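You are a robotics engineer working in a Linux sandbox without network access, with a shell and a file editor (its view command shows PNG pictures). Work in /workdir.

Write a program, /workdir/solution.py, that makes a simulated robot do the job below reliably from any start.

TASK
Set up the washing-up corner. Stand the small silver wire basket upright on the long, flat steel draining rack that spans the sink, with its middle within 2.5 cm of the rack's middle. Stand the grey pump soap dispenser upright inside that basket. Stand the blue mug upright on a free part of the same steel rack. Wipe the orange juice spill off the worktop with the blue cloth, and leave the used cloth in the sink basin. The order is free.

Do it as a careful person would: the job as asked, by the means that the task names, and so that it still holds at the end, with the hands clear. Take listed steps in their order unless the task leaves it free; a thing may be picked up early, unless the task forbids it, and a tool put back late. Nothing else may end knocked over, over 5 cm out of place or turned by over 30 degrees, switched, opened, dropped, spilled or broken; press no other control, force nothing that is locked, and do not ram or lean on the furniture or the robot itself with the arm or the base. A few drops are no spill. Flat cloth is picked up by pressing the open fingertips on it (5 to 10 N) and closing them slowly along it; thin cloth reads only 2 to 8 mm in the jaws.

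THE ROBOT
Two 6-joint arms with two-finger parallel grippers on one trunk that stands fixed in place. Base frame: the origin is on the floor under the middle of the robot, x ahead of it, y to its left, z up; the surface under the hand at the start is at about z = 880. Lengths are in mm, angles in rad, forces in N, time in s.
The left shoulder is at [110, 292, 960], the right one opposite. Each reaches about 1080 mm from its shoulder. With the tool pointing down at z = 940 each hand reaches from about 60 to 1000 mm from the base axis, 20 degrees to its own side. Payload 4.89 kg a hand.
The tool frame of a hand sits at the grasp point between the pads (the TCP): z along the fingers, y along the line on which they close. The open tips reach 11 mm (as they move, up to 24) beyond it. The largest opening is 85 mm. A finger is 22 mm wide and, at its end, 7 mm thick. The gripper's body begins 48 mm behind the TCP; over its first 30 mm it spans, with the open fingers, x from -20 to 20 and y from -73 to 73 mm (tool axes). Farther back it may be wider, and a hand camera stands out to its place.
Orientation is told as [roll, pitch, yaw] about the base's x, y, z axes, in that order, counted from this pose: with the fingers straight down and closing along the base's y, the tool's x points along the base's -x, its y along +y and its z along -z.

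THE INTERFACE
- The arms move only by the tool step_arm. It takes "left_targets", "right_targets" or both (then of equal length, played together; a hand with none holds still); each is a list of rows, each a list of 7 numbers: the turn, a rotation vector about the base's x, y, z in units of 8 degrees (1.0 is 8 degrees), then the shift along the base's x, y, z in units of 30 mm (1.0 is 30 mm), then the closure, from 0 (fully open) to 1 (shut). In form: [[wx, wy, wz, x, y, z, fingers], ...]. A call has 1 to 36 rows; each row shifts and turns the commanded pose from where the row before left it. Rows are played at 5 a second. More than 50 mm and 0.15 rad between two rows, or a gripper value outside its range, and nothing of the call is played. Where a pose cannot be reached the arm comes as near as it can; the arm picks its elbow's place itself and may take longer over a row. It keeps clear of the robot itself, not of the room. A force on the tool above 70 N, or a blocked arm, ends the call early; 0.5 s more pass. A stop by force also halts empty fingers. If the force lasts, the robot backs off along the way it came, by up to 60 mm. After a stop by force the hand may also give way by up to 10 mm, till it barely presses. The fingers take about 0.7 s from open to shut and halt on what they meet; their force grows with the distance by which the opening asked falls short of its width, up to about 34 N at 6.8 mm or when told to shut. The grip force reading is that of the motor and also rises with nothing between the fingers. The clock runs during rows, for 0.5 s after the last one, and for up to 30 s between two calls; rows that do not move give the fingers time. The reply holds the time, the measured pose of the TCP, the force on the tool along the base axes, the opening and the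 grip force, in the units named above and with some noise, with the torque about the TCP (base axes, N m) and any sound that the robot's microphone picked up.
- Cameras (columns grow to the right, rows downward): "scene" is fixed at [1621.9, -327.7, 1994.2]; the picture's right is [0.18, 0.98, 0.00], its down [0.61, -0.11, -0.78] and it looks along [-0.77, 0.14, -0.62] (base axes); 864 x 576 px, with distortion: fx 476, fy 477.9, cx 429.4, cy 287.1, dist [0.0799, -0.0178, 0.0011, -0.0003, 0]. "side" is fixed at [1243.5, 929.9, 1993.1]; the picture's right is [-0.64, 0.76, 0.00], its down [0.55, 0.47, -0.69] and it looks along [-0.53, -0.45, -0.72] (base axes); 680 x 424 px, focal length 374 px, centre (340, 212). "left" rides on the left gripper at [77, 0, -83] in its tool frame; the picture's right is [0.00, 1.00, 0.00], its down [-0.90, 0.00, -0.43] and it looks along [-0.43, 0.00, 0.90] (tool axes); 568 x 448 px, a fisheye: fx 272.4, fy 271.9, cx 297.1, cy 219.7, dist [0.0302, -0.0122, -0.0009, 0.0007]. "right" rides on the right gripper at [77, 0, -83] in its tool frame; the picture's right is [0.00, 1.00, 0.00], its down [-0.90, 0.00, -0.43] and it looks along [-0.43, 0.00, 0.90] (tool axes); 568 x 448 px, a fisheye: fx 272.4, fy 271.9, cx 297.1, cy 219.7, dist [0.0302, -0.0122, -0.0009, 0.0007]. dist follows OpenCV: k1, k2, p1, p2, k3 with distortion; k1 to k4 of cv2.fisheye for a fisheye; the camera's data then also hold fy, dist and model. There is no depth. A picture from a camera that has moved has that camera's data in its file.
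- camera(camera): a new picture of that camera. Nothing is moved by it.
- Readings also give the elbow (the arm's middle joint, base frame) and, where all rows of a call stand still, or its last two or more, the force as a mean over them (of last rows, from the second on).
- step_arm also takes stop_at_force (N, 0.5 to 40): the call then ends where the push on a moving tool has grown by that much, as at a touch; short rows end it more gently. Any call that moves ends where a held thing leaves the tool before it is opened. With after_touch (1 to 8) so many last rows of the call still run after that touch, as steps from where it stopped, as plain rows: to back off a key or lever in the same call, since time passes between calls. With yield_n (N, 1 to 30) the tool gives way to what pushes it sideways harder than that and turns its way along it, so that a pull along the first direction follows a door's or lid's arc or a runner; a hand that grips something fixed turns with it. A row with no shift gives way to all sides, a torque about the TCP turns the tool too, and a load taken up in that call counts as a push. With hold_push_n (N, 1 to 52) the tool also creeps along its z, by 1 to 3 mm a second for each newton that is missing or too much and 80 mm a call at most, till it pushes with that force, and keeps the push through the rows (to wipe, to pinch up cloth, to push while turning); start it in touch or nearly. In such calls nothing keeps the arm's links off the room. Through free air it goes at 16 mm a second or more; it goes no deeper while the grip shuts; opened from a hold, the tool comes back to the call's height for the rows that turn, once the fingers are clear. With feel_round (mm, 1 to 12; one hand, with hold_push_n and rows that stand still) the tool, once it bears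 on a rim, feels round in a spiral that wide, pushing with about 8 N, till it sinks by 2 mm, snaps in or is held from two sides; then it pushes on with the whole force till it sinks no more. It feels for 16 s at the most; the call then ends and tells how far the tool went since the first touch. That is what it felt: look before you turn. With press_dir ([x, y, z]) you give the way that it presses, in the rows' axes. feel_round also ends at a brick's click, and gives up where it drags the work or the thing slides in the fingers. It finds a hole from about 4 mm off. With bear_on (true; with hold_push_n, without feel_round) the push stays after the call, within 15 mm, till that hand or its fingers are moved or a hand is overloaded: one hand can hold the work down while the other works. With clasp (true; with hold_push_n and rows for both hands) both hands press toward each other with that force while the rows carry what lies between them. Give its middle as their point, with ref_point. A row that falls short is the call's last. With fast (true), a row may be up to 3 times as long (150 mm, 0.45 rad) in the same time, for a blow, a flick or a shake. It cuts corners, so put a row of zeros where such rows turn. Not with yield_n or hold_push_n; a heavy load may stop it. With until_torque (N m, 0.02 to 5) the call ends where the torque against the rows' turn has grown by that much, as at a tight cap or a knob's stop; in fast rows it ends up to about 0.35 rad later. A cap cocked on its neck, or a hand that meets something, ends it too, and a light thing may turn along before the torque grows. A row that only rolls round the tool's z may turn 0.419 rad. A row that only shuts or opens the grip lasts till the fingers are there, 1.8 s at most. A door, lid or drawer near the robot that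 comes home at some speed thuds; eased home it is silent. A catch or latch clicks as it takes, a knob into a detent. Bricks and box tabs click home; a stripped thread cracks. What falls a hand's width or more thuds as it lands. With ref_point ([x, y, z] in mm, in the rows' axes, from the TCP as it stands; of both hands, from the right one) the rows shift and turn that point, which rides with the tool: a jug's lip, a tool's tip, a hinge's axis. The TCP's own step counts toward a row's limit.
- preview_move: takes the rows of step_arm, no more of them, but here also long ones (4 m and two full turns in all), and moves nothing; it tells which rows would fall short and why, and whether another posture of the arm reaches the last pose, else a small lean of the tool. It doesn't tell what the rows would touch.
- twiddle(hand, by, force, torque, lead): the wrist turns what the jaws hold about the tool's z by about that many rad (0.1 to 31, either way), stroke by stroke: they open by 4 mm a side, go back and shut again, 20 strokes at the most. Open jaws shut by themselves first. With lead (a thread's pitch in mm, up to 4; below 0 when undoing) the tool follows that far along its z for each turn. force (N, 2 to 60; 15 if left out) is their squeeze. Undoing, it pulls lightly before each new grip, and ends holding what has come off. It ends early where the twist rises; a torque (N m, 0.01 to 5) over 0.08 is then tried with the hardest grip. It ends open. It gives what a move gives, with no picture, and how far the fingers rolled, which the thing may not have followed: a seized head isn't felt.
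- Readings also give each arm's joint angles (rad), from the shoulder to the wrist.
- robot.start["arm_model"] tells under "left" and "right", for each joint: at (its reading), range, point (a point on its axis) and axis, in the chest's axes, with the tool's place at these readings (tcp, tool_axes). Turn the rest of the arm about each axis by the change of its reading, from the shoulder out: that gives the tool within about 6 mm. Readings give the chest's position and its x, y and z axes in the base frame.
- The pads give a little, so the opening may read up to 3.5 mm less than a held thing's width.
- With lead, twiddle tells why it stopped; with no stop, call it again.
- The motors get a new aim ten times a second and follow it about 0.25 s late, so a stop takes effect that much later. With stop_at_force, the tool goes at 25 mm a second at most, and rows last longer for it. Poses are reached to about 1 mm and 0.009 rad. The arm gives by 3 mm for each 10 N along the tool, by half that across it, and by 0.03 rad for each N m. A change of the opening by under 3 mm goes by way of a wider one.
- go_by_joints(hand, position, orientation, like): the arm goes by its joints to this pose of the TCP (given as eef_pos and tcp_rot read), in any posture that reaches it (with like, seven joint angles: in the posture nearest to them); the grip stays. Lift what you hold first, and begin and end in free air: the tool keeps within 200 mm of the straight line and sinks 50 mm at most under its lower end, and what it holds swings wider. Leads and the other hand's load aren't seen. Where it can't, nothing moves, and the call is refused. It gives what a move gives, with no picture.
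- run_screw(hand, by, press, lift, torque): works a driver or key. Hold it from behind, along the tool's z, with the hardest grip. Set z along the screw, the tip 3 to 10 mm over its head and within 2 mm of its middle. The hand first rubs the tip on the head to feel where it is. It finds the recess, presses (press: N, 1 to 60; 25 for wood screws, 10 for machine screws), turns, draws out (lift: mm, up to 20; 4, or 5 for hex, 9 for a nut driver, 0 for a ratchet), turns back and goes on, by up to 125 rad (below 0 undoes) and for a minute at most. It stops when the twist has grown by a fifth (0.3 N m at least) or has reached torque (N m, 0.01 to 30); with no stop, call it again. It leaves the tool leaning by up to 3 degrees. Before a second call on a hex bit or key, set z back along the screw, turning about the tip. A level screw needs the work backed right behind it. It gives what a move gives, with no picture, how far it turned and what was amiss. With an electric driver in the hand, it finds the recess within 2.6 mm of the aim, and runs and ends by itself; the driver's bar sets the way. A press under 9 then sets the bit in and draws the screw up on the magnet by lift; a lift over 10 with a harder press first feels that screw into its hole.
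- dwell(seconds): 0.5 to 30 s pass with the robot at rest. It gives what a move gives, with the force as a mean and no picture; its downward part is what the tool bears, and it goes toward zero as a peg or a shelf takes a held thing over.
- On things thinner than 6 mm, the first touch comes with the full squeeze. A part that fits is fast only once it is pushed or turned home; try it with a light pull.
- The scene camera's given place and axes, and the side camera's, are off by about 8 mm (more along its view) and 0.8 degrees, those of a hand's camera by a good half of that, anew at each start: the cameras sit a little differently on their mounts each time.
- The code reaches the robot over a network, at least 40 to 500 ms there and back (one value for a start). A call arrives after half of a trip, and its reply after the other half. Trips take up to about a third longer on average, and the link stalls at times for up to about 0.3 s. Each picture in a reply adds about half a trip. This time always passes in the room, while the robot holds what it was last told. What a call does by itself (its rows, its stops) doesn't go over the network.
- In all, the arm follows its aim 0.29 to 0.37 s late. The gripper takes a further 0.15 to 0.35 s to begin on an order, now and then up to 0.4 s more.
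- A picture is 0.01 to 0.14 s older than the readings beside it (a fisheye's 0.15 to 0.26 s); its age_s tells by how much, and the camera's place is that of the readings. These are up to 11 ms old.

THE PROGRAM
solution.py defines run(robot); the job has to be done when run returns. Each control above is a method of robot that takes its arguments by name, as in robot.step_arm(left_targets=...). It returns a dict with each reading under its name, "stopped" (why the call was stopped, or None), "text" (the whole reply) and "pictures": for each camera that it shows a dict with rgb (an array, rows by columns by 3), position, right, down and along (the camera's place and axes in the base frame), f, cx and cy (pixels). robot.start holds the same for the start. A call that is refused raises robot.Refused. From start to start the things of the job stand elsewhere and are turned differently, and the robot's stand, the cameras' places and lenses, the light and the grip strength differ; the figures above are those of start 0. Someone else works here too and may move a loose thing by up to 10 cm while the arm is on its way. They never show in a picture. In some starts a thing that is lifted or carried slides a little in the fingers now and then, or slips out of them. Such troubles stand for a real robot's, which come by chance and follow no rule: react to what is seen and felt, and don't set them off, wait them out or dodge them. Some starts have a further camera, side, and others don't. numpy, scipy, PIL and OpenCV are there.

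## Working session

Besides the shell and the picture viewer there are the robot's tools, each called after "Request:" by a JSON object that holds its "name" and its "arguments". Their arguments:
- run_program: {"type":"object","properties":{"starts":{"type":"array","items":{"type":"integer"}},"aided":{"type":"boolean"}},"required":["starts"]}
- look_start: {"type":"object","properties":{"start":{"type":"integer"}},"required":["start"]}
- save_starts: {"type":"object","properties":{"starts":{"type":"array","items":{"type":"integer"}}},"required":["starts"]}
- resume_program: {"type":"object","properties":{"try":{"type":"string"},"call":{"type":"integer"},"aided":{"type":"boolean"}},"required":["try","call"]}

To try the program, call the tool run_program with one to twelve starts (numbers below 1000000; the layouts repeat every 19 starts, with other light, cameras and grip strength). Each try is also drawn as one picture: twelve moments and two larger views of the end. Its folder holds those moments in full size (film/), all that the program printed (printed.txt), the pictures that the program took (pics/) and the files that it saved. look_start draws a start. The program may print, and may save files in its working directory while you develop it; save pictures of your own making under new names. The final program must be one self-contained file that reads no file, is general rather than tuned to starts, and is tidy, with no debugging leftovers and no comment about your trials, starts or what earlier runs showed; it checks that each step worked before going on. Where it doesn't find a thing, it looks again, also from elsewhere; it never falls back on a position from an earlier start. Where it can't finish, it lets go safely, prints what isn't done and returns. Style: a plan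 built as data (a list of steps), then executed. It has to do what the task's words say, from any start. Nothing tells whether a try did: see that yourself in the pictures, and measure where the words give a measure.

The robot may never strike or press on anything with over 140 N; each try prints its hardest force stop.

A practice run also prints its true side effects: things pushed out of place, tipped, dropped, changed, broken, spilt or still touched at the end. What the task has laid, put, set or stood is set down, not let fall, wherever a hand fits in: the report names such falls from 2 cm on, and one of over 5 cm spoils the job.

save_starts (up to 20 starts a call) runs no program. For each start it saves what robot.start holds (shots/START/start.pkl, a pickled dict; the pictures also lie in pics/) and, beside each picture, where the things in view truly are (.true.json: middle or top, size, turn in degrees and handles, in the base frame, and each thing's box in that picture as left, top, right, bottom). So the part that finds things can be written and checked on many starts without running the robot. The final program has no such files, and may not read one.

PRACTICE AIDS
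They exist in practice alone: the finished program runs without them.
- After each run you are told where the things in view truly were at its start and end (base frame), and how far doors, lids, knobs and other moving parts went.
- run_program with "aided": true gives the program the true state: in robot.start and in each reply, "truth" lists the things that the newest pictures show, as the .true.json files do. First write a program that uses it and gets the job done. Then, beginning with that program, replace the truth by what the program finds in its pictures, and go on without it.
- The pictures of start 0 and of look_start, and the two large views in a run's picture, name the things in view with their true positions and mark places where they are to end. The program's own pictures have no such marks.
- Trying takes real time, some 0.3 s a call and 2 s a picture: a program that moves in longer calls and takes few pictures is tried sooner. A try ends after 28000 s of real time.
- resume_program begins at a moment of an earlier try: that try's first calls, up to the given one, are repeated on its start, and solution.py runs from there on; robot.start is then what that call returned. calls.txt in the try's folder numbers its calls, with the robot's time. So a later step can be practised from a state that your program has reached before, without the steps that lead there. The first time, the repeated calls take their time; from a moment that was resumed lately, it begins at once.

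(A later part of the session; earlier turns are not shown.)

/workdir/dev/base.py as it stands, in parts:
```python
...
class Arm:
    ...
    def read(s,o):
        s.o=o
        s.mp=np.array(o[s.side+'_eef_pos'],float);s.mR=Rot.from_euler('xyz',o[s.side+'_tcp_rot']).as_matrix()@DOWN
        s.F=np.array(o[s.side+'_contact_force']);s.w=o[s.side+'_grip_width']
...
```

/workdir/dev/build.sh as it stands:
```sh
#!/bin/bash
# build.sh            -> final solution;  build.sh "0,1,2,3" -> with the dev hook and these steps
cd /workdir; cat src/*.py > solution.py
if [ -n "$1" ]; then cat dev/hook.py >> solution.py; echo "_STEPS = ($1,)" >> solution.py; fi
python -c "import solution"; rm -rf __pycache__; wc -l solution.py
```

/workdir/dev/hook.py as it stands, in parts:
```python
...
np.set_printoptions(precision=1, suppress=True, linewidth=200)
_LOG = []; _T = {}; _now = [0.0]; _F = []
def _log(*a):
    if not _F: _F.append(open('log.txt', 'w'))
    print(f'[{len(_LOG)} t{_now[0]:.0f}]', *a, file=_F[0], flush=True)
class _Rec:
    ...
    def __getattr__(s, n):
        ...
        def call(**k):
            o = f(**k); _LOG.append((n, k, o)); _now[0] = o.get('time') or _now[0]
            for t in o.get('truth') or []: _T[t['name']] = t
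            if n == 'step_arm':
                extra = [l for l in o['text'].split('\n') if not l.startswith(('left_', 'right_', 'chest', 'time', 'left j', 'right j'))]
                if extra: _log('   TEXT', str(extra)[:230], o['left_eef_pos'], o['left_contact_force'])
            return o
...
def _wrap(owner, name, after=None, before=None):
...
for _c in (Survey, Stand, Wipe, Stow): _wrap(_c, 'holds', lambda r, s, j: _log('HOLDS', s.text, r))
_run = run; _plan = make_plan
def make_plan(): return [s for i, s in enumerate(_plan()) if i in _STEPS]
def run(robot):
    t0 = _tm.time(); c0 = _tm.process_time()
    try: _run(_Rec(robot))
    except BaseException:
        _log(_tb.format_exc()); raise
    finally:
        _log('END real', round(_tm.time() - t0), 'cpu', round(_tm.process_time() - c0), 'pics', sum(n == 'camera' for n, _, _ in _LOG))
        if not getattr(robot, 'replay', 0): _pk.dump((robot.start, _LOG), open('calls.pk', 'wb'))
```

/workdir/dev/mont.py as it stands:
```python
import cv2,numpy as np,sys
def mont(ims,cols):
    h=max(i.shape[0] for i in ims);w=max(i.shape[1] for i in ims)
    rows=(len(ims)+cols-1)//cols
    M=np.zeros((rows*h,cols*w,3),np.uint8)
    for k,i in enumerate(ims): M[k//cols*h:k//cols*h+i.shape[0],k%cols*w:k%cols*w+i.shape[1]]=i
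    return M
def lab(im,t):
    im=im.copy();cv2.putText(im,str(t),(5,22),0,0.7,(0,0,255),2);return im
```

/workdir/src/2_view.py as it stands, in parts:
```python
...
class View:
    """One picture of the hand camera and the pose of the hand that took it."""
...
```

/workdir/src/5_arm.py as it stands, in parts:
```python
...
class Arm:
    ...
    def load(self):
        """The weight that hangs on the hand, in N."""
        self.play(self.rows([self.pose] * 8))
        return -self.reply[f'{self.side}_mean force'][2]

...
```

```bash
cd /workdir && cat src/7_skills.py src/8_plan.py
```

```text
# ---------------------------------------------------------------- moving rigid things

class Carrier:
    """Picks rigid things up and sets them down, watching how they sit in the fingers."""

    def __init__(self, arm, scene):
        self.arm, self.scene = arm, scene
        self.thing = None             # in the fingers
        self.in_hand = None           # its pose in the tool frame
        self.origin = None            # its pose before it was picked up

    def hand_for(self, pose):
        return pose @ inv(self.in_hand)

    def choose(self, options, margin=15):
        """Of (cost, poses of the hand, result) the cheapest result whose poses are well within reach."""
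        for _, poses, result in sorted(options, key=lambda option: option[0]):
            if -135 <= yaw_of(poses[0]) <= 120 and self.arm.reaches(*poses, shift(margin) @ poses[-1]):
                return result
        raise Setback('it is out of reach')

    def choose_grasp(self, thing):
        pose, columns, options = self.scene.poses[thing], self.scene.columns(thing), []
        for grasp, cost in thing.grasps:
            hand = pose @ grasp
            way = [hand @ shift(z=-back) for back in np.linspace(thing.standoffs[0], 0, 5)]
            way += [shift(z=rise) @ near for near in (way[0], hand) for rise in (40, 80)]
            cost += crowding(hand_balls(thing.opening), way, columns) + 0.1 * abs(yaw_of(hand) + 20)
            cost += 100 * max(0.0, -hand[0, 2]) + 20 * max(0.0, hand[1, 2])
            options.append((cost, [way[0], hand, way[-1]], grasp))
        return self.choose(options)

    def pick(self, thing):
        arm, scene = self.arm, self.scene
        scene.locate(thing, *scene.neighbours(thing))
        grasp = self.choose_grasp(thing)
        arm.grip(thing.opening)
        arm.travel(scene.poses[thing] @ grasp @ shift(z=-thing.standoffs[0]))
        for back in thing.standoffs:
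            arm.move(scene.poses[thing] @ grasp @ shift(z=-back), 30)
            scene.confirm(thing, arm.look())
        ready = scene.poses[thing] @ grasp @ shift(z=-thing.standoffs[-1])
        arm.settle(ready)
        if arm.feel(scene.poses[thing] @ grasp, 7, pace=10):
            arm.move(ready, 20)
            raise Setback(f'the fingers met something on their way to the {thing.name}')
        self.thing, self.in_hand, self.origin = thing, inv(grasp), scene.poses[thing]
        arm.grip(0)
        self.check_width()
        arm.move(shift(z=CARRY_HEIGHT - self.origin[2, 3]) @ arm.pose, 15)
        self.check_hold(slide=18, swing=9)

    def check_width(self):
        if not self.thing.widths[0] <= self.arm.opening <= self.thing.widths[1]:
            raise Setback(f'the {self.thing.name} is not properly between the fingers')

    def check_hold(self, slide=25, swing=15):
        """Measures how the thing sits in the fingers now; returns the view."""
        self.check_width()
        view = self.arm.look()
        pose = fit_in_hand(self.thing, view, view.hand @ self.in_hand)
        slid, swung = gap(pose, view.hand @ self.in_hand)
        seen = support(self.thing.body, [view], pose) > 1.2 * self.thing.least_support
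        if seen:
            self.in_hand = inv(view.hand) @ pose
        if not seen or slid > slide or swung > swing:
            raise Setback(f'the {self.thing.name} has slipped in the fingers')
        return view

    def load_balls(self):
        points = apply(self.in_hand, self.thing.points[::6])
        return np.concatenate([hand_balls(self.arm.opening), np.column_stack([points, np.full(len(points), 4)])])

    def route(self, endings, *ignored):
        """The best way, low if there is room, that ends in one of these lists of hand poses."""
        start, balls, columns, options = self.arm.pose, self.load_balls(), self.scene.columns(self.thing, *ignored), []
        for ending in endings:
            ways = [[*ending], [shift(z=200) @ start, shift(z=200) @ ending[0], *ending]]
            ways += [[shift(130 * np.cos(a), 130 * np.sin(a)) @ start, *ending] for a in np.radians(range(90, 271, 45))]
            for way in ways:
                poses = [step for a, b in zip([start, *way], way) for step in between(a, b, 40)]
                options.append((4 * len(poses) + crowding(balls, poses[2:] or poses, columns), way))
        return min(options, key=lambda option: option[0])[1]

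    def choose_spot(self, base, spots):
        columns, options = self.scene.columns(self.thing, base), []
        for spot in spots:
            hand = self.hand_for(self.scene.poses[base] @ spot)
            way = [hand, shift(z=110) @ hand]
            options.append((0.3 * abs(yaw_of(hand)) + crowding(self.load_balls(), way, columns), way, spot))
        return self.choose(options)

    def place(self, base, spots):
        """Carries the thing over one of these spots on the base, and sets it down there."""
        arm, scene, thing = self.arm, self.scene, self.thing
        spot = self.choose_spot(base, spots)

        def hover():
            return self.hand_for(at_height(scene.poses[base] @ spot, CARRY_HEIGHT))

        endings = [[shift(back, -130) @ hover(), hover()] for back in (-110, -190)]
        for pose in self.route(endings, base)[:-1]:
            arm.move(pose, 30)
        view = self.check_hold()
        scene.confirm(base, view.without(thing, view.hand @ self.in_hand))
        for _ in range(3):
            arm.move(hover(), 30)
            self.check_hold()
            if max(gap(arm.pose, hover())) < 5:
                break
        arm.settle(hover())
        goal = self.hand_for(scene.poses[base] @ spot)
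        touched = self.lower(goal)
        if not touched or arm.pose[2, 3] > goal[2, 3] + 22:
            arm.move(hover(), 15)
            raise Setback(f'the {thing.name} does not come to rest where it should')
        self.release()

    def lower(self, goal):
        """Lowers the thing till it touches, at most a little below this pose of the hand."""
        force = 2.5 + 0.6 * self.thing.weight
        return self.arm.feel(shift(z=18) @ goal, force) or self.arm.feel(shift(z=-22) @ goal, force, pace=2.5)

    def release(self):
        arm, thing = self.arm, self.thing
        pose = arm.pose @ self.in_hand
        self.scene.poses[thing] = shift(*place_of(pose)[:2], self.scene.floor_at(place_of(pose))) @ turn('z', yaw_of(pose))
        self.thing = None
        arm.grip(thing.opening)
        arm.move(arm.pose @ shift(z=-thing.standoffs[-1]), 20)

    def put_back(self):
        """Lets go of the thing after a setback; if it still hangs, only once it stands where it stood."""
        arm, thing = self.arm, self.thing
        lifted = (arm.pose @ self.in_hand)[2, 3] > self.origin[2, 3] + 3 or arm.load() > 0.5
        if lifted and arm.opening > 1.5 and arm.load() > 0.4 * thing.weight:
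            if np.linalg.norm((place_of(arm.pose @ self.in_hand) - place_of(self.origin))[:2]) > 70:
                arm.move(shift(z=40) @ arm.pose, 15)
                for pose in self.route([[self.hand_for(at_height(self.origin, CARRY_HEIGHT + 40))]]):
                    arm.move(pose, 25)
            self.stand_where_it_hangs()
        self.release()

    def stand_where_it_hangs(self):
        """Lowers the thing onto its lowest edge and tips it upright about that edge."""
        arm, force = self.arm, 2.5 + 0.6 * self.thing.weight
        arm.feel(shift(z=self.origin[2, 3] - 25 - (arm.pose @ self.in_hand)[2, 3]) @ arm.pose, force, pace=3)
        view = arm.look()
        pose = fit_in_hand(self.thing, view, view.hand @ self.in_hand)
        if tilt_of(pose) > 6 and support(self.thing.body, [view], pose) > self.thing.least_support:
            points = apply(pose, self.thing.points)
            lowest = points[points[:, 2] < points[:, 2].min() + 3].mean(0)
            pivot = lowest + pose[:3, 2] * (self.origin[2, 3] - lowest[2]) / pose[2, 2]
            righting = nudges([0, 0, 0, *rotation_between(pose, turn('z', yaw_of(pose)))])[0]
            arm.move(shift(*pivot + 3 * UP) @ righting @ shift(*-pivot) @ arm.pose, 8)
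            arm.feel(shift(z=-25) @ arm.pose, force, pace=2.5)
            self.in_hand = inv(view.hand) @ pose


# ---------------------------------------------------------------- the cloth

class Wiper:
    """Pinches up the cloth, wipes with it and lays it down."""

    def __init__(self, arm, scene):
        self.arm, self.scene, self.holding = arm, scene, False

    def has_cloth(self):
        if self.holding:
            view = self.arm.look()
            ahead = view.project([(x, y, 20) for x in (15, 25, 35) for y in (-12, 0, 12)], view.hand)
            self.holding = self.arm.opening > 1 and view.sample(view.pale, ahead).mean() < 0.6
            if not self.holding:
                self.scene.cloth = None
                self.arm.grip(85)
        return self.holding

    def pick(self):
        arm, scene = self.arm, self.scene
        if scene.cloth:
            place = scene.cloth.middle
            scene.cloth = scene.find_cloth(scene.look_at(place), around(place, 220), place[2] - 14)
        if not scene.cloth:
            scene.survey()
        if not scene.cloth:
            raise Setback('the cloth is not to be seen')
        place = scene.cloth.middle
        arm.grip(85)
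        arm.travel(hand_pose(place + 130 * UP))
        scene.cloth = scene.find_cloth([arm.look()], around(place, 220), place[2] - 14)
        if not scene.cloth or np.linalg.norm(scene.cloth.middle - place) > 35:
            raise Setback('the cloth is no longer where it was')
        arm.move(hand_pose(place + 55 * UP), 25)
        if not arm.feel(hand_pose(place - 15 * UP), 5) or arm.pose[2, 3] > place[2] + 30:
            raise Setback('the fingertips do not come down on the cloth')
        arm.pinch(7)
        self.holding = True
        arm.move(shift(z=100) @ arm.pose, 20)
        arm.move(hand_pose(place + 230 * UP), 30)
        if not self.has_cloth():
            raise Setback('the cloth did not come along')

    def carry(self, pose):
        """Takes the cloth there, picking it up first if need be."""
        if not self.holding:
            self.pick()
        self.arm.move(at_height(self.arm.pose, max(self.arm.pose[2, 3], pose[2, 3])), 30)
        self.arm.move(at_height(pose, self.arm.pose[2, 3]), 35)
        if not self.has_cloth():
            raise Setback('the cloth has slipped out')

    def wipe(self, cells):
        """Rubs the cloth to and fro over these places on the worktop."""
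        arm, (low, high) = self.arm, (cells.min(0), cells.max(0))
        lanes = np.linspace(low[0], high[0], 2 * int((high[0] - low[0]) / 30 + 1) + 1)[1::2]
        ends = (low[1] - 25, high[1] + 15)
        corners = [(x, y) for x in lanes for y in (*ends, ends[0])]
        self.carry(hand_pose((*corners[0], WORKTOP + 240)))
        arm.move(hand_pose((*corners[0], WORKTOP + 70)), 25)
        if not arm.feel(hand_pose((*corners[0], WORKTOP + 10)), 4):
            raise Setback('the cloth does not meet the worktop')
        arm.play(arm.rows([arm.pose] * 2), hold_push_n=6)
        for corner in corners[1:]:
            arm.play(arm.rows(between(arm.pose, hand_pose((*corner, arm.pose[2, 3])), 12)), hold_push_n=6)
        arm.move(at_height(arm.pose, WORKTOP + 270), 30)

    def lay_down(self, place, floor_below):
        """Lowers the cloth over this place till it lies on a floor lower than `floor_below`, and lets go."""
        arm = self.arm
        self.carry(hand_pose((*place[:2], SAFE_HEIGHT), lean=-8))
        arm.move(at_height(arm.pose, WORKTOP + 70), 30)
        if not arm.feel(at_height(arm.pose, WORKTOP - 200), 4) or arm.pose[2, 3] > floor_below + 30:
            raise Setback('the cloth does not come to lie where it should')
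        landing = place_of(arm.pose) - 15 * UP
        self.holding, self.scene.cloth = False, Patch(landing[None, :2], landing, 0.0)
        arm.grip(70)
        arm.move(shift(z=120) @ arm.pose, 20)
        arm.rise()


# ---------------------------------------------------------------- the plan

class Job:
    def __init__(self, robot):
        self.arm, self.idle_arm = Arm(robot, 'left'), Arm(robot, 'right')
        self.scene = Scene(self.arm)
        self.carrier, self.wiper = Carrier(self.arm, self.scene), Wiper(self.arm, self.scene)

    def recover(self):
        """Gets the hand into free air, and rid of any rigid thing."""
        if self.carrier.thing:
            self.carrier.put_back()
        self.arm.rise()


class Survey:
    text = 'find the things'

    def do(self, job):
        job.idle_arm.travel(hand_pose((330, -680, WORKTOP + 400)))
        job.scene.survey()

    def holds(self, job):
        return not job.scene.missing()


@dataclass
class Stand:
    text: str
    thing: Thing
    base: Thing
    spots: list                   # poses on the base to choose from
    middle: tuple                 # of the oval on the base in which it has to end
    radii: tuple

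    def do(self, job):
        job.scene.locate(self.base)
        job.carrier.pick(self.thing)
        job.carrier.place(self.base, self.spots)

    def holds(self, job):
        views = job.scene.locate(self.thing, self.base) or job.scene.locate(self.thing, self.base)
        pose = refine(self.thing.body, views, job.scene.poses[self.thing], (2, 2, 3, 2, 2, 1), shift(z=50))
        x, y, z = apply(inv(job.scene.poses[self.base]), place_of(pose))
        return tilt_of(pose) < 8 and abs(z) < 14 and np.linalg.norm(np.subtract((x, y), self.middle) / self.radii) < 1


@dataclass
class Wipe:
    text: str
    left: np.ndarray = None       # where juice was last seen

    def do(self, job):
        job.wiper.wipe(job.scene.spill.cells if self.left is None else self.left)

    def holds(self, job):
        spill = job.scene.spill
        grid = Map((spill.cells.min(0) - 35, spill.cells.max(0) + 35), 2.0)
        for side in (270, -270) if job.wiper.holding else (0, 130):
            job.arm.travel(hand_pose((spill.middle[0], spill.middle[1] + side, SAFE_HEIGHT)))
            view = job.arm.look()
            orange, pale = (grid.share([view], colour, WORKTOP) > 0.5 for colour in ('orange', 'pale'))
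            if orange.sum() * grid.cell ** 2 > 40:
                self.left = grid.places(orange)
                return False
            if pale.mean() > 0.9:
                return True
        return False


@dataclass
class Stow:
    text: str

    def do(self, job):
        rack = job.scene.poses[RACK]
        side = -np.sign(apply(inv(rack), job.scene.spill.middle)[1])
        job.wiper.lay_down(apply(rack, (-95, side * 280, 0)), floor_below=WORKTOP - 100)

    def holds(self, job):
        scene = job.scene
        if job.wiper.holding or not scene.cloth or scene.cloth.middle[2] > WORKTOP - 80:
            return False
        place = scene.cloth.middle
        job.arm.travel(job.arm.viewpoint(place, 0, 0))
        scene.cloth = scene.find_cloth([job.arm.look()], around(place, 120), place[2] - 14)
        return scene.cloth is not None


def make_plan():
    return [
        Survey(),
        Stand('stand the basket in the middle of the rack', BASKET, RACK,
              [turn('z', yaw) for yaw in (0, 180)], middle=(0, 0), radii=(17, 17)),
        Stand('stand the soap dispenser in the basket', DISPENSER, BASKET,
              [shift(20, 0, 3) @ turn('z', yaw) for yaw in range(0, 360, 90)], middle=(0, 0), radii=(55, 20)),
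        Stand('stand the mug on a free part of the rack', MUG, RACK,
              [shift(-165) @ turn('z', yaw) for yaw in range(0, 360, 10)], middle=(-165, 0), radii=(60, 35)),
        Wipe('wipe the spill off with the cloth'),
        Stow('leave the cloth in the sink'),
    ]


def carry_out(step, job):
    """Does a step till its check holds; True if it does."""
    for _ in range(ATTEMPTS):
        try:
            step.do(job)
            if step.holds(job):
                return True
        except Setback as setback:
            print(f'{step.text}: {setback}')
            job.recover()
    return False


def run(robot):
    job, plan = Job(robot), make_plan()
    undone = [step for step in plan if not carry_out(step, job)]
    for step in undone:
        print(f'Not done: {step.text}')
```

```bash
cd /workdir && dev/build.sh 0,1,2,3
```

```text
1236 solution.py
```

Request:
{"name": "run_program", "arguments": {"starts": [12], "aided": true}}

```text
start 12: the program ran to its end; ended at 342 s after 175 calls; force stops 0; side effects: none; picture: runs/006_start12/film.png
truly, at the start (base frame, mm): wire sponge basket top [354.0, 123.0, 884.0], turned -90.0 degrees; wire draining rack top [687.0, 545.0, 849.0], turned -90.0 degrees; soap dispenser middle [370.0, 20.0, 959.0], turned -90.0 degrees; mug middle [836.0, 379.0, 927.0], turned -138.0 degrees; dish cloth middle [449.0, -184.0, 896.0], its own corners [[412.0, -139.0, 881.0], [379.0, -215.0, 881.0], [521.0, -233.0, 881.0], [525.0, -63.0, 892.0]], 29% lying open; sink top [590.0, 880.0, 683.0], turned -90.0 degrees; soap pump middle [366.0, 20.0, 1073.0], slid to -0.0 (shut 0.0, open 12.0); pump collar middle [370.0, 20.0, 973.0], turned -90.0 degrees; sponge middle [510.0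, 350.0, 896.0]; steel flask middle [867.0, 630.0, 1021.0], turned -89.0 degrees; bottle brush middle [553.0, 150.0, 912.0], turned -90.0 degrees; outer shelf hook middle [837.0, 708.0, 1036.0], slid to 0.0 (shut 0.0, open -15.0); scouring pad middle [645.0, 245.0, 885.0], turned -86.0 degrees; inner shelf hook middle [837.0, 748.0, 1036.0], slid to 0.0 (shut 0.0, open -40.0); side plate middle [690.0, 60.0, 890.0], turned -90.0 degrees; bottle holder middle [929.0, 593.0, 981.0], slid to 0.1 (shut 0.0, open 350.0)
truly, at the end (base frame, mm): wire sponge basket top [722.0, 546.0, 854.0], turned 1.0 degrees; wire draining rack top [687.0, 545.0, 849.0], turned -90.0 degrees; soap dispenser middle [707.0, 546.0, 934.0], turned 0.0 degrees; mug middle [502.0, 546.0, 897.0], turned 177.0 degrees; dish cloth middle [449.0, -184.0, 896.0], its own corners [[412.0, -139.0, 881.0], [379.0, -215.0, 881.0], [521.0, -233.0, 881.0], [525.0, -63.0, 892.0]], 29% lying open; sink top [590.0, 880.0, 683.0], turned -90.0 degrees; soap pump middle [707.0, 542.0, 1048.0], slid to -0.0 (shut 0.0, open 12.0); pump collar middle [707.0, 546.0, 948.0], turned 0.0 degrees; outer shelf hook middle [837.0, 708.0, 1036.0], slid to 0.0 (shut 0.0, open -15.0); inner shelf hook middle [837.0, 748.0, 1036.0], slid to 0.0 (shut 0.0, open -40.0); steel flask middle [867.0, 630.0, 1021.0], turned -89.0 degrees; green spout cover middle [830.0, 846.0, 1057.0], turned to 175.9 degrees (shut 0.0, open 176.0); tap spout middle [774.0, 934.0, 1063.0], turned to 0.0 degrees (shut 0.0, open -50.0); measuring jug middle [605.0, -600.0, 952.0], turned -90.0 degrees
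truly, parts that move: soap pump slides from 0 (shut) to 12 (open) mm: -0 at the start, -0 to -0 on the way, -0 at the end; outer shelf hook slides from 0 (shut) to -15 (open) mm: 0 at the start, 0 to 0 on the way, 0 at the end; inner shelf hook slides from 0 (shut) to -40 (open) mm: 0 at the start, 0 to 0 on the way, 0 at the end; bottle holder slides from 0 (shut) to 350 (open) mm: 0.1 at the start, 0.1 to 0.1 on the way, 0.1 at the end; yellow spout cover turns from 0 (shut) to 176 (open) degrees: -0 at the start, -0 to -0 on the way, -0 at the end; yellow cover release button slides from 0 (shut) to 3 (open) mm: -0 at the start, -0 to -0 on the way, -0 at the end; spray bottle trigger turns from 0 (shut) to 20 (open) degrees: -0 at the start, -0 to -0 on the way, -0 at the end; green spout cover turns from 0 (shut) to 176 (open) degrees: 175.9 at the start, 175.9 to 175.9 on the way, 175.9 at the end
```

```bash
cd /workdir && cat runs/006_start12/log.txt; cat runs/006_start12/printed.txt; ls runs/006_start12
```

```text
[4 t9]   grip 85 85.2
[9 t17]    TEXT ['left hand out of reach, approached as far as the arm can: row 7 (row 7: joint 3 at its end (1 is at the shoulder); short by 11.0 mm and 0.017 rad)'] [690.2, 436.5, 1227.5] [0.6, -0.1, -0.1]
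[10 t19]    TEXT ['left hand out of reach, approached as far as the arm can: row 1 (row 1: joint 3 at its end (1 is at the shoulder); short by 25.0 mm and 0.017 rad)'] [690.7, 435.5, 1226.9] [-0.3, -0.4, 0.1]
[23 t39]   fit draining rack 6 [686.5 545.1 849. ] y0 t0.0 ERR [-0.5  0.1  0. ] 0 0.30
[23 t39]   fit wire basket 6 [353.7 158.  880. ] y90 t0.0 ERR [-0.3 -0.   0. ] 180 0.24
[23 t39]   orient [353.7 158.  880. ] y-90 t0.0 ERR [-0.3 -0.   0. ] -0
[23 t39]   fit soap dispenser 6 [370.2  20.4 880. ] y-1 t0.0 ERR [0.2 0.4 0. ] 179 0.35
[23 t39]   orient [370.2  20.4 880. ] y179 t0.0 ERR [0.2 0.4 0. ] -1
[23 t39]   fit mug 6 [848.8 390.4 880. ] y-0 t0.0 ERR [-1.3 -1.3  0. ] 138 0.49
[23 t39]   orient [848.8 390.4 880. ] y-140 t0.0 ERR [-1.3 -1.3  0. ] -2
[23 t39]   patch blue 6 [ 459. -188.  894.] 72 24606
[23 t39]   patch orange 6 [378. 316. 880.] 27 3663
[23 t39] survey done; tall 96 [ 852.9  228.1 1120. ] mount [ 74.7  -2.  -84.7]
[23 t39] HOLDS find the things True
[31 t72]   fit draining rack 2 [687.3 545.  849. ] y0 t0.0 ERR [0.3 0.  0. ] 0 0.49
[31 t72] pick
[39 t87]   fit soap dispenser 2 [369.9  19.8 880. ] y-179 t0.0 ERR [-0.1 -0.2  0. ] 1 0.34
[39 t87]   orient [369.9  19.8 880. ] y-179 t0.0 ERR [-0.1 -0.2  0. ] 1
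[39 t87]   fit wire basket 2 [355.4 157.3 880. ] y-90 t0.0 ERR [ 1.4 -0.7  0. ] 0 0.28
[39 t87]   orient [355.4 157.3 880. ] y-90 t0.0 ERR [ 1.4 -0.7  0. ] 0
[40 t87] grasp wire basket [391.9 157.6 952. ] y-90 t180.0 clear 70
[41 t92]   grip 38 38.4
[45 t98]   fit wire basket 1 [353.9 158.2 880. ] y-90 t0.0 ERR [-0.1  0.2  0. ] 0 0.43
[48 t106]   grip 0 5.6
[50 t108]   hand wire basket [357.2 157.8 956.8] y-89 t3.7 ERR [-0.2  1.8 -1.2] -0 0.46 [5.9 4. ] w 5.6
[50 t108] place
[51 t108] route ['[ 573.9  452.4 1033.7] y-1 t176.0', '[ 683.9  582.4 1033.7] y-1 t176.0']
[53 t115]   hand wire basket [579.1 412.3 958.4] y-1 t1.2 ERR [ 0.1 -1.7 -1.6] -1 0.40 [3.  1.8] w 5.6
[53 t115]   fit draining rack 1 [680.6 545.6 849. ] y0 t0.0 ERR [-6.4  0.6  0. ] 0 0.39
[55 t119]   hand wire basket [688.8 549.1 960.6] y0 t1.1 ERR [ 0.8 -0.3 -3.4] -1 0.39 [2.7 1.4] w 5.6
[58 t130]    TEXT ["stopped in row 10 (left hand): the force on the tool changed by as much as was asked; the commanded pose now lies on the row's line, as far along as the tool got"] [683.5, 582.0, 923.4] [-0.2, -0.1, 0.9]
[58 t130] lower True dz -0.7 [-0.2, -0.1, 0.9]
[58 t130] release
[59 t132]   grip 38 38.0
[70 t148]   fit draining rack 2 [686.7 545.2 849. ] y0 t0.0 ERR [-0.3  0.2  0. ] 0 0.45
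[70 t148]   fit wire basket 2 [687.5 540.5 849. ] y1 t0.0 ERR [ 0.5 -3.9 -1. ] -0 0.31
[70 t148]   orient [687.5 540.5 849. ] y1 t0.0 ERR [ 0.5 -3.9 -1. ] -0
[70 t148] HOLDS stand the basket in the middle of the rack True
[78 t164]   fit wire basket 2 [687.  540.3 849. ] y1 t0.0 ERR [ 0.  -4.1 -1. ] 0 0.29
[78 t164]   orient [687.  540.3 849. ] y1 t0.0 ERR [ 0.  -4.1 -1. ] 0
[78 t164] pick
[86 t179]   fit soap dispenser 2 [369.7  19.9 880. ] y-180 t0.0 ERR [-0.3 -0.1  0. ] 0 0.45
[86 t179]   orient [369.7  19.9 880. ] y-180 t0.0 ERR [-0.3 -0.1  0. ] 0
[87 t179] grasp soap dispenser [369.6  29.9 997. ] y-90 t135.0 clear 119
[88 t182]   grip 85.0 85.1
[92 t188]   fit soap dispenser 1 [369.1  21.8 880. ] y180 t0.0 ERR [-0.9  1.8  0. ] -0 0.49
[94 t191]   fit soap dispenser 1 [369.9  20.3 880. ] y-179 t0.0 ERR [-0.1  0.3  0. ] 1 0.49
[99 t203]   grip 0 58.8
[101 t206]   hand soap dispenser [369.9  18.4 959.8] y-179 t0.4 ERR [-0.1 -1.6  0.8] 1 0.59 [1.3 0. ] w 58.8
[101 t206] place
[102 t206] route ['[ 585.8  410.5 1076.7] y1 t135.0', '[ 695.8  540.5 1076.7] y1 t135.0']
[104 t212]   hand soap dispenser [598.3 411.5 958.2] y-89 t0.3 ERR [ 1.3 -0.5  0.2] 1 0.57 [0.5 0.1] w 58.8
[104 t212]   fit wire basket 1 [687.6 546.  849. ] y1 t0.0 ERR [ 0.6  1.6 -1. ] -0 0.19
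[106 t216]   hand soap dispenser [708.6 540.5 962.4] y-90 t1.4 ERR [ 1.6 -0.5  0.4] 1 0.48 [0.8 1.3] w 58.8
[108 t218]   hand soap dispenser [705.4 549.4 958.4] y-89 t0.6 ERR [0.4 0.4 0.4] 1 0.47 [0.5 0.5] w 58.8
[112 t230]    TEXT ["stopped in row 9 (left hand): the force on the tool changed by as much as was asked; the commanded pose now lies on the row's line, as far along as the tool got"] [696.8, 545.9, 973.0] [-0.2, 0.6, -0.2]
[112 t230] lower True dz 3.7 [-0.2, 0.6, -0.2]
[112 t230] release
[113 t232]   grip 85.0 85.4
[124 t247]   fit wire basket 2 [687.9 544.4 849. ] y-1 t0.0 ERR [ 0.9 -1.  -1. ] -2 0.22
[124 t247]   orient [687.9 544.4 849. ] y-1 t0.0 ERR [ 0.9 -1.  -1. ] -2
[124 t247]   fit soap dispenser 2 [707.  544.1 849. ] y1 t0.0 ERR [ 0.  -1.9 -6. ] 91 0.25
[124 t247]   orient [707.  544.1 849. ] y-89 t0.0 ERR [ 0.  -1.9 -6. ] 1
[124 t247] HOLDS stand the soap dispenser in the basket True
[132 t262]   fit draining rack 2 [686.3 545.  849. ] y-0 t0.0 ERR [-0.7  0.   0. ] -0 0.43
[132 t262] pick
[141 t278]   fit mug 2 [848.2 390.4 880. ] y-140 t0.0 ERR [-1.9 -1.4  0. ] -2 0.48
[141 t278]   orient [848.2 390.4 880. ] y-135 t0.0 ERR [-1.9 -1.4  0. ] 3
[142 t278] grasp mug [848.2 390.4 944. ] y45 t180.0 clear 39
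[143 t281]   grip 85.0 85.4
[144 t286]    TEXT ['left hand out of reach, approached as far as the arm can: row 17 (row 17: joint 3 at its end (1 is at the shoulder); short by 7.0 mm and 0.122 rad)'] [843.1, 396.1, 1189.0] [-0.3, 0.1, -0.2]
[147 t289]   fit mug 1 [848.9 390.9 880. ] y-135 t0.0 ERR [-1.2 -0.9  0. ] 3 0.47
[152 t300]   grip 0 77.7
[154 t303]   hand mug [848.6 393.1 962.4] y-135 t1.4 ERR [-0.5  0.4  1.4] 3 0.43 [2.2 1.2] w 77.7
[154 t303] place
[155 t303] route ['[ 412.4  415.1 1021.9] y-0 t178.8', '[ 522.4  545.1 1021.9] y-0 t178.8']
[157 t309]   hand mug [413.6 412.3 957. ] y-180 t0.7 ERR [-1.3  0.3 -0. ] 3 0.46 [1.2 0.4] w 77.7
[157 t309]   fit draining rack 1 [683.5 541.8 849. ] y-1 t0.0 ERR [-3.5 -3.2  0. ] -1 0.32
[159 t312]   hand mug [518.9 546.4 958.9] y-180 t0.2 ERR [-1.1  0.4 -0.1] 3 0.46 [0.2 0.1] w 77.7
[164 t325]    TEXT ["stopped in row 8 (left hand): the force on the tool changed by as much as was asked; the commanded pose now lies on the row's line, as far along as the tool got"] [521.8, 545.2, 914.1] [0.1, -0.1, -2.8]
[164 t325] lower True dz 1.8 [0.1, -0.1, -2.8]
[164 t325] release
[165 t327]   grip 85.0 85.2
[175 t341]   fit draining rack 2 [680.1 546.  849. ] y0 t0.0 ERR [-6.9  1.   0. ] 0 0.32
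[175 t341]   fit mug 2 [520.1 544.8 849. ] y180 t0.0 ERR [-0.9 -0.2 -1. ] 3 0.56
[175 t341]   orient [520.1 544.8 849. ] y180 t0.0 ERR [-0.9 -0.2 -1. ] 3
[175 t341] HOLDS stand the mug on a free part of the rack True
[175 t341] END real 604 cpu 44 pics 38
calls.txt
film
film.png
log.txt
pics
printed.txt
solution.py
```

View /workdir/runs/006_start12/film.png

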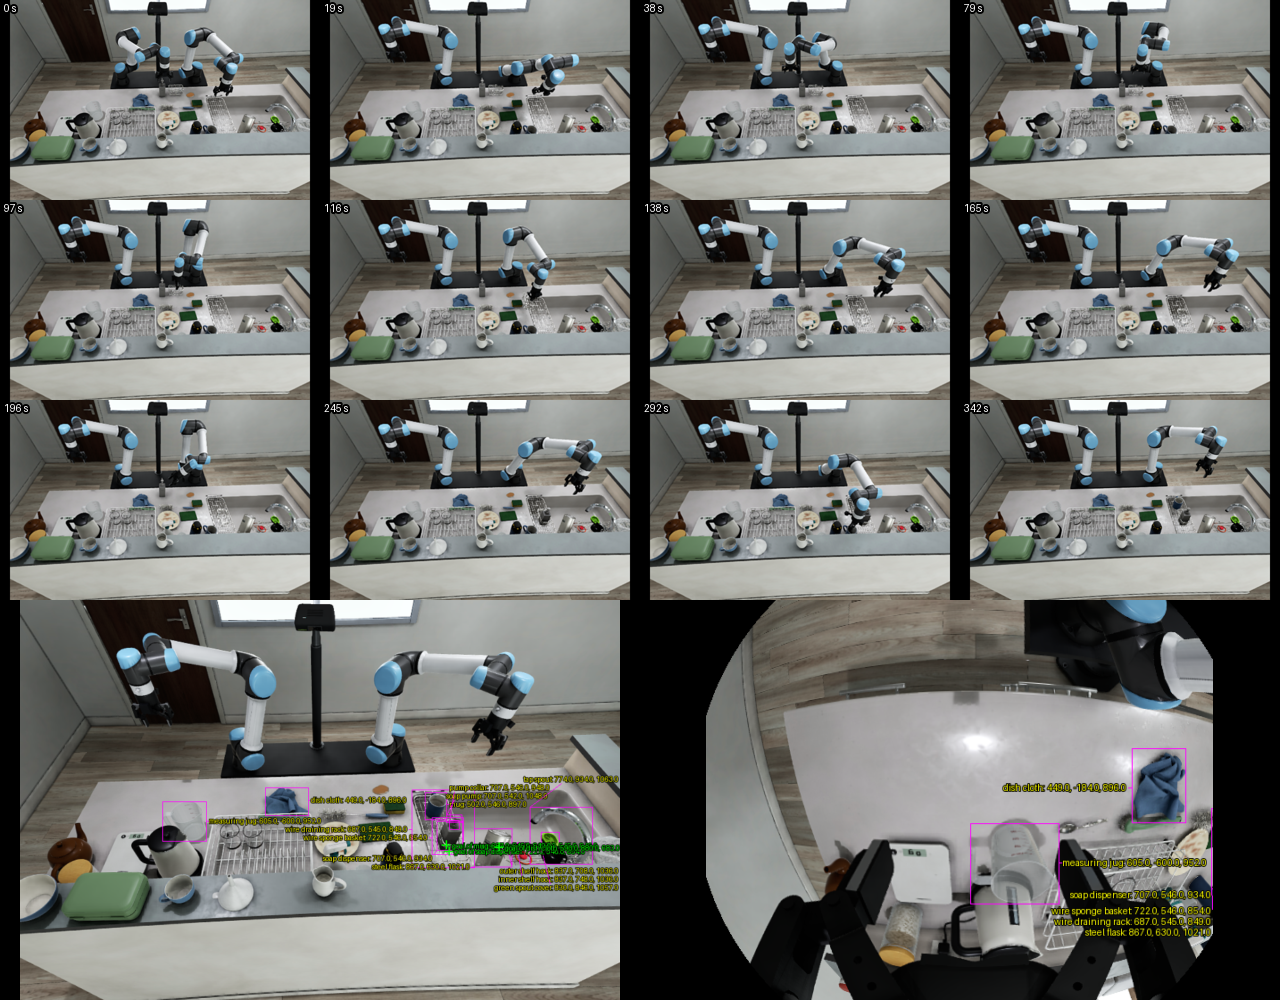

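```bash
cd /workdir && ls runs/006_start12/pics | head -12; ls runs/006_start12/pics | wc -l; du -sh runs/006_start12; head -30 runs/006_start12/calls.txt | cut -c1-160; cat runs/006_start12/pics/$(ls runs/006_start12/pics | grep json | sed -n 8p); echo; cat dev/lib.py
```

```text
000_left.json
000_left.png
000_right.json
000_right.png
000_scene.json
000_scene.png
000_side.json
000_side.png
010_left.json
010_left.png
014_left.json
014_left.png
84
19M	runs/006_start12
1 1.3 s step_arm
2 6.1 s step_arm
3 7.5 s step_arm
4 8.8 s step_arm
5 10.4 s step_arm
6 12.4 s step_arm
7 13.9 s step_arm
8 14.4 s camera
9 17.3 s step_arm
10 18.6 s step_arm
11 19.1 s camera
12 22.1 s step_arm
13 23.6 s step_arm
14 24.0 s camera
15 27.1 s step_arm
16 28.6 s step_arm
17 29.0 s camera
18 31.6 s step_arm
19 33.0 s step_arm
20 33.5 s camera
21 37.8 s step_arm
22 39.3 s step_arm
23 39.8 s camera
24 60.0 s preview_move
25 64.5 s step_arm
26 66.0 s step_arm
27 66.4 s camera
28 67.1 s preview_move
29 70.9 s step_arm
30 72.4 s step_arm
{"position": [450.5, 267.6, 1314.4], "right": [1.0, 0.0041, -0.0074], "down": [0.0069, -0.9018, 0.4322], "along": [-0.0048, -0.4322, -0.9018], "f": 272.4, "cx": 297.1, "cy": 219.7, "fy": 271.9, "dist": [0.0302, -0.0122, -0.0009, 0.0007], "model": "fisheye", "age_s": 0.184}
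import sys,pickle,glob,os,time
sys.path.insert(0,'/workdir/dev')
from mont import mont,lab
exec(''.join(open(f).read() for f in sorted(glob.glob('/workdir/src/*.py'))))
np.set_printoptions(precision=1,suppress=True,linewidth=180)
def oldview(f,mount=None):
    d=pickle.load(open(f,'rb'));H=np.eye(4);H[:3,:3]=d['R'];H[:3,3]=d['p'];p=d['pic']
    if mount is None:
        C=np.eye(4);C[:3,:3]=np.array([p['right'],p['down'],p['along']]).T;C[:3,3]=p['position']
        C[:3,:3]=Rotation.from_matrix(C[:3,:3]).as_matrix();mount=inv(H)@C
    v=View(p,H,85.,mount);v.truth={t['name']:t for t in d['truth'] or []};return v
def survey(run):
    v0=oldview(run+'/v0.pkl');return [oldview(f'{run}/v{k}.pkl',v0.mount) for k in range(6)]
def startview(s,side='left'):
    d=pickle.load(open(f'/workdir/shots/{s}/start.pkl','rb'));p=d['pictures'][side]
    H=np.eye(4);H[:3,:3]=Rotation.from_euler('xyz',d[side+'_tcp_rot']).as_matrix()@FINGERS_DOWN[:3,:3];H[:3,3]=d[side+'_eef_pos']
    C=np.eye(4);C[:3,:3]=np.array([p['right'],p['down'],p['along']]).T;C[:3,3]=p['position'];C[:3,:3]=Rotation.from_matrix(C[:3,:3]).as_matrix()
    return View(p,H,d[side+'_grip_width'],inv(H)@C)
def draw(v,model,pose,im=None,k=2,col=(0,0,255)):
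    if im is None: im=cv2.resize(v.rgb[...,::-1],None,fx=k,fy=k,interpolation=cv2.INTER_CUBIC)
    P,S=getattr(model,'body',model).seen_from(apply(inv(pose),place_of(v.camera)))
    for q in v.project(P,pose): cv2.circle(im,tuple(np.round(((q+.5)*k-.5)*8).astype(int).tolist()),8,col,-1,cv2.LINE_AA,3)
    return im
def crop(v,im,model,pose,k,size):
    c=(v.project(model.points,pose).mean(0)*k).astype(int)
    return cv2.getRectSubPix(im,size,(float(c[0]),float(c[1])))
def showpose(p): return f'{place_of(p)} yaw {yaw_of(p):.1f} tilt {tilt_of(p):.1f}'
AREA=((250,-350),(1000,700))
def truepose(T,model):
    if model is RACK:
        t=T.get('wire draining rack');return None if t is None else shift(*t['top'])@turn('z',t['yaw']+90)
    if model is BASKET:
        t=T.get('wire sponge basket');return None if t is None else shift(*t['top'])@turn('z',t['yaw'])@shift(-35,0,-4)
    if model is DISPENSER:
        t=T.get('soap dispenser');return None if t is None else shift(*t['centre'])@turn('z',t['yaw']-90)@shift(0,0,-79)
    t=T.get('mug');return None if t is None else shift(*t['centre'])@turn('z',t['yaw'])@shift(-19,0,-47)
def calsurvey(run):
    V=survey(run);m=mount_by_fingers(V[0])
    for v in V:v.mount=m
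    m2=mount_by_corners(V)
    V=[oldview(f'{run}/v{k}.pkl',m2) for k in range(6)]
    return V
OPEN=dict(b0=38,b1=38,b2=5.6,b3=5.6,b4=5.6,d2=60,d3=58,d4=58,d5=58,m3=78,m4=78,m5=78)
def get(s,n):
    run=f'/workdir/runs/005_start{s}';f=f'{run}/{n}.pkl'
    if not os.path.exists(f):return None
    v=oldview(f,pickle.load(open(run+'/mount.pk','rb')));v.opening=OPEN.get(n,85);return v

def err(M,p,p0):
    if p is None:return 'None'
    return f"{place_of(p)-place_of(p0)} {(yaw_of(p)-yaw_of(p0)+180)%360-180:.0f}".replace('  ',' ')
```

```bash
cd /workdir && python - <<'E'
import re
s=open('dev/hook.py').read()
s=s.replace("""        if not getattr(robot, 'replay', 0): _pk.dump((robot.start, _LOG), open('calls.pk', 'wb'))""",
"""        _pk.dump(_V, open('views.pkl', 'wb'))""")
s=s.replace("_run = run;","""_V = []
def _seen(r, s):
    _V.append(dict(call=len(_LOG), hand=r.hand, opening=r.opening, mount=r.mount, truth=dict(_T), pic={k: x for k, x in r.picture.items() if k != 'rgb'}))
_wrap(Arm, 'look', _seen)
_run = run;""")
s=s.replace("_LOG.append((n, k, o));","_LOG.append((n, 0, 0));")
s=s.replace("print(f'[{len(_LOG)} t{_now[0]:.0f}]'","print(f'[{len(_LOG)} v{len(_V) - 1} t{_now[0]:.0f} r{_tm.time() - _T0:.0f}]'")
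s=s.replace("_LOG = []; _T = {}","_T0 = _tm.time(); _LOG = []; _T = {}")
s=s.replace("if extra: _log('   TEXT', str(extra)[:230]","if extra: _log('   TEXT', str(extra)[:150]")
open('dev/hook.py','w').write(s)
E
cat >> dev/lib.py <<'E'
def runviews(run):
    run=glob.glob(f'/workdir/runs/{run}*')[0]
    D=pickle.load(open(run+'/views.pkl','rb'));F=sorted(glob.glob(run+'/pics/*_left.png'))[-len(D):]
    V=[]
    for i,(d,f) in enumerate(zip(D,F)):
        p=dict(d['pic']);p['rgb']=cv2.imread(f)[...,::-1]
        v=View(p,d['hand'],d['opening'],D[-1]['mount']);v.truth=d['truth'];v.call=d['call'];v.file=f;V.append(v)
    return V
E
dev/build.sh 0,1,2,3,4,5
```

```text
1240 solution.py
```

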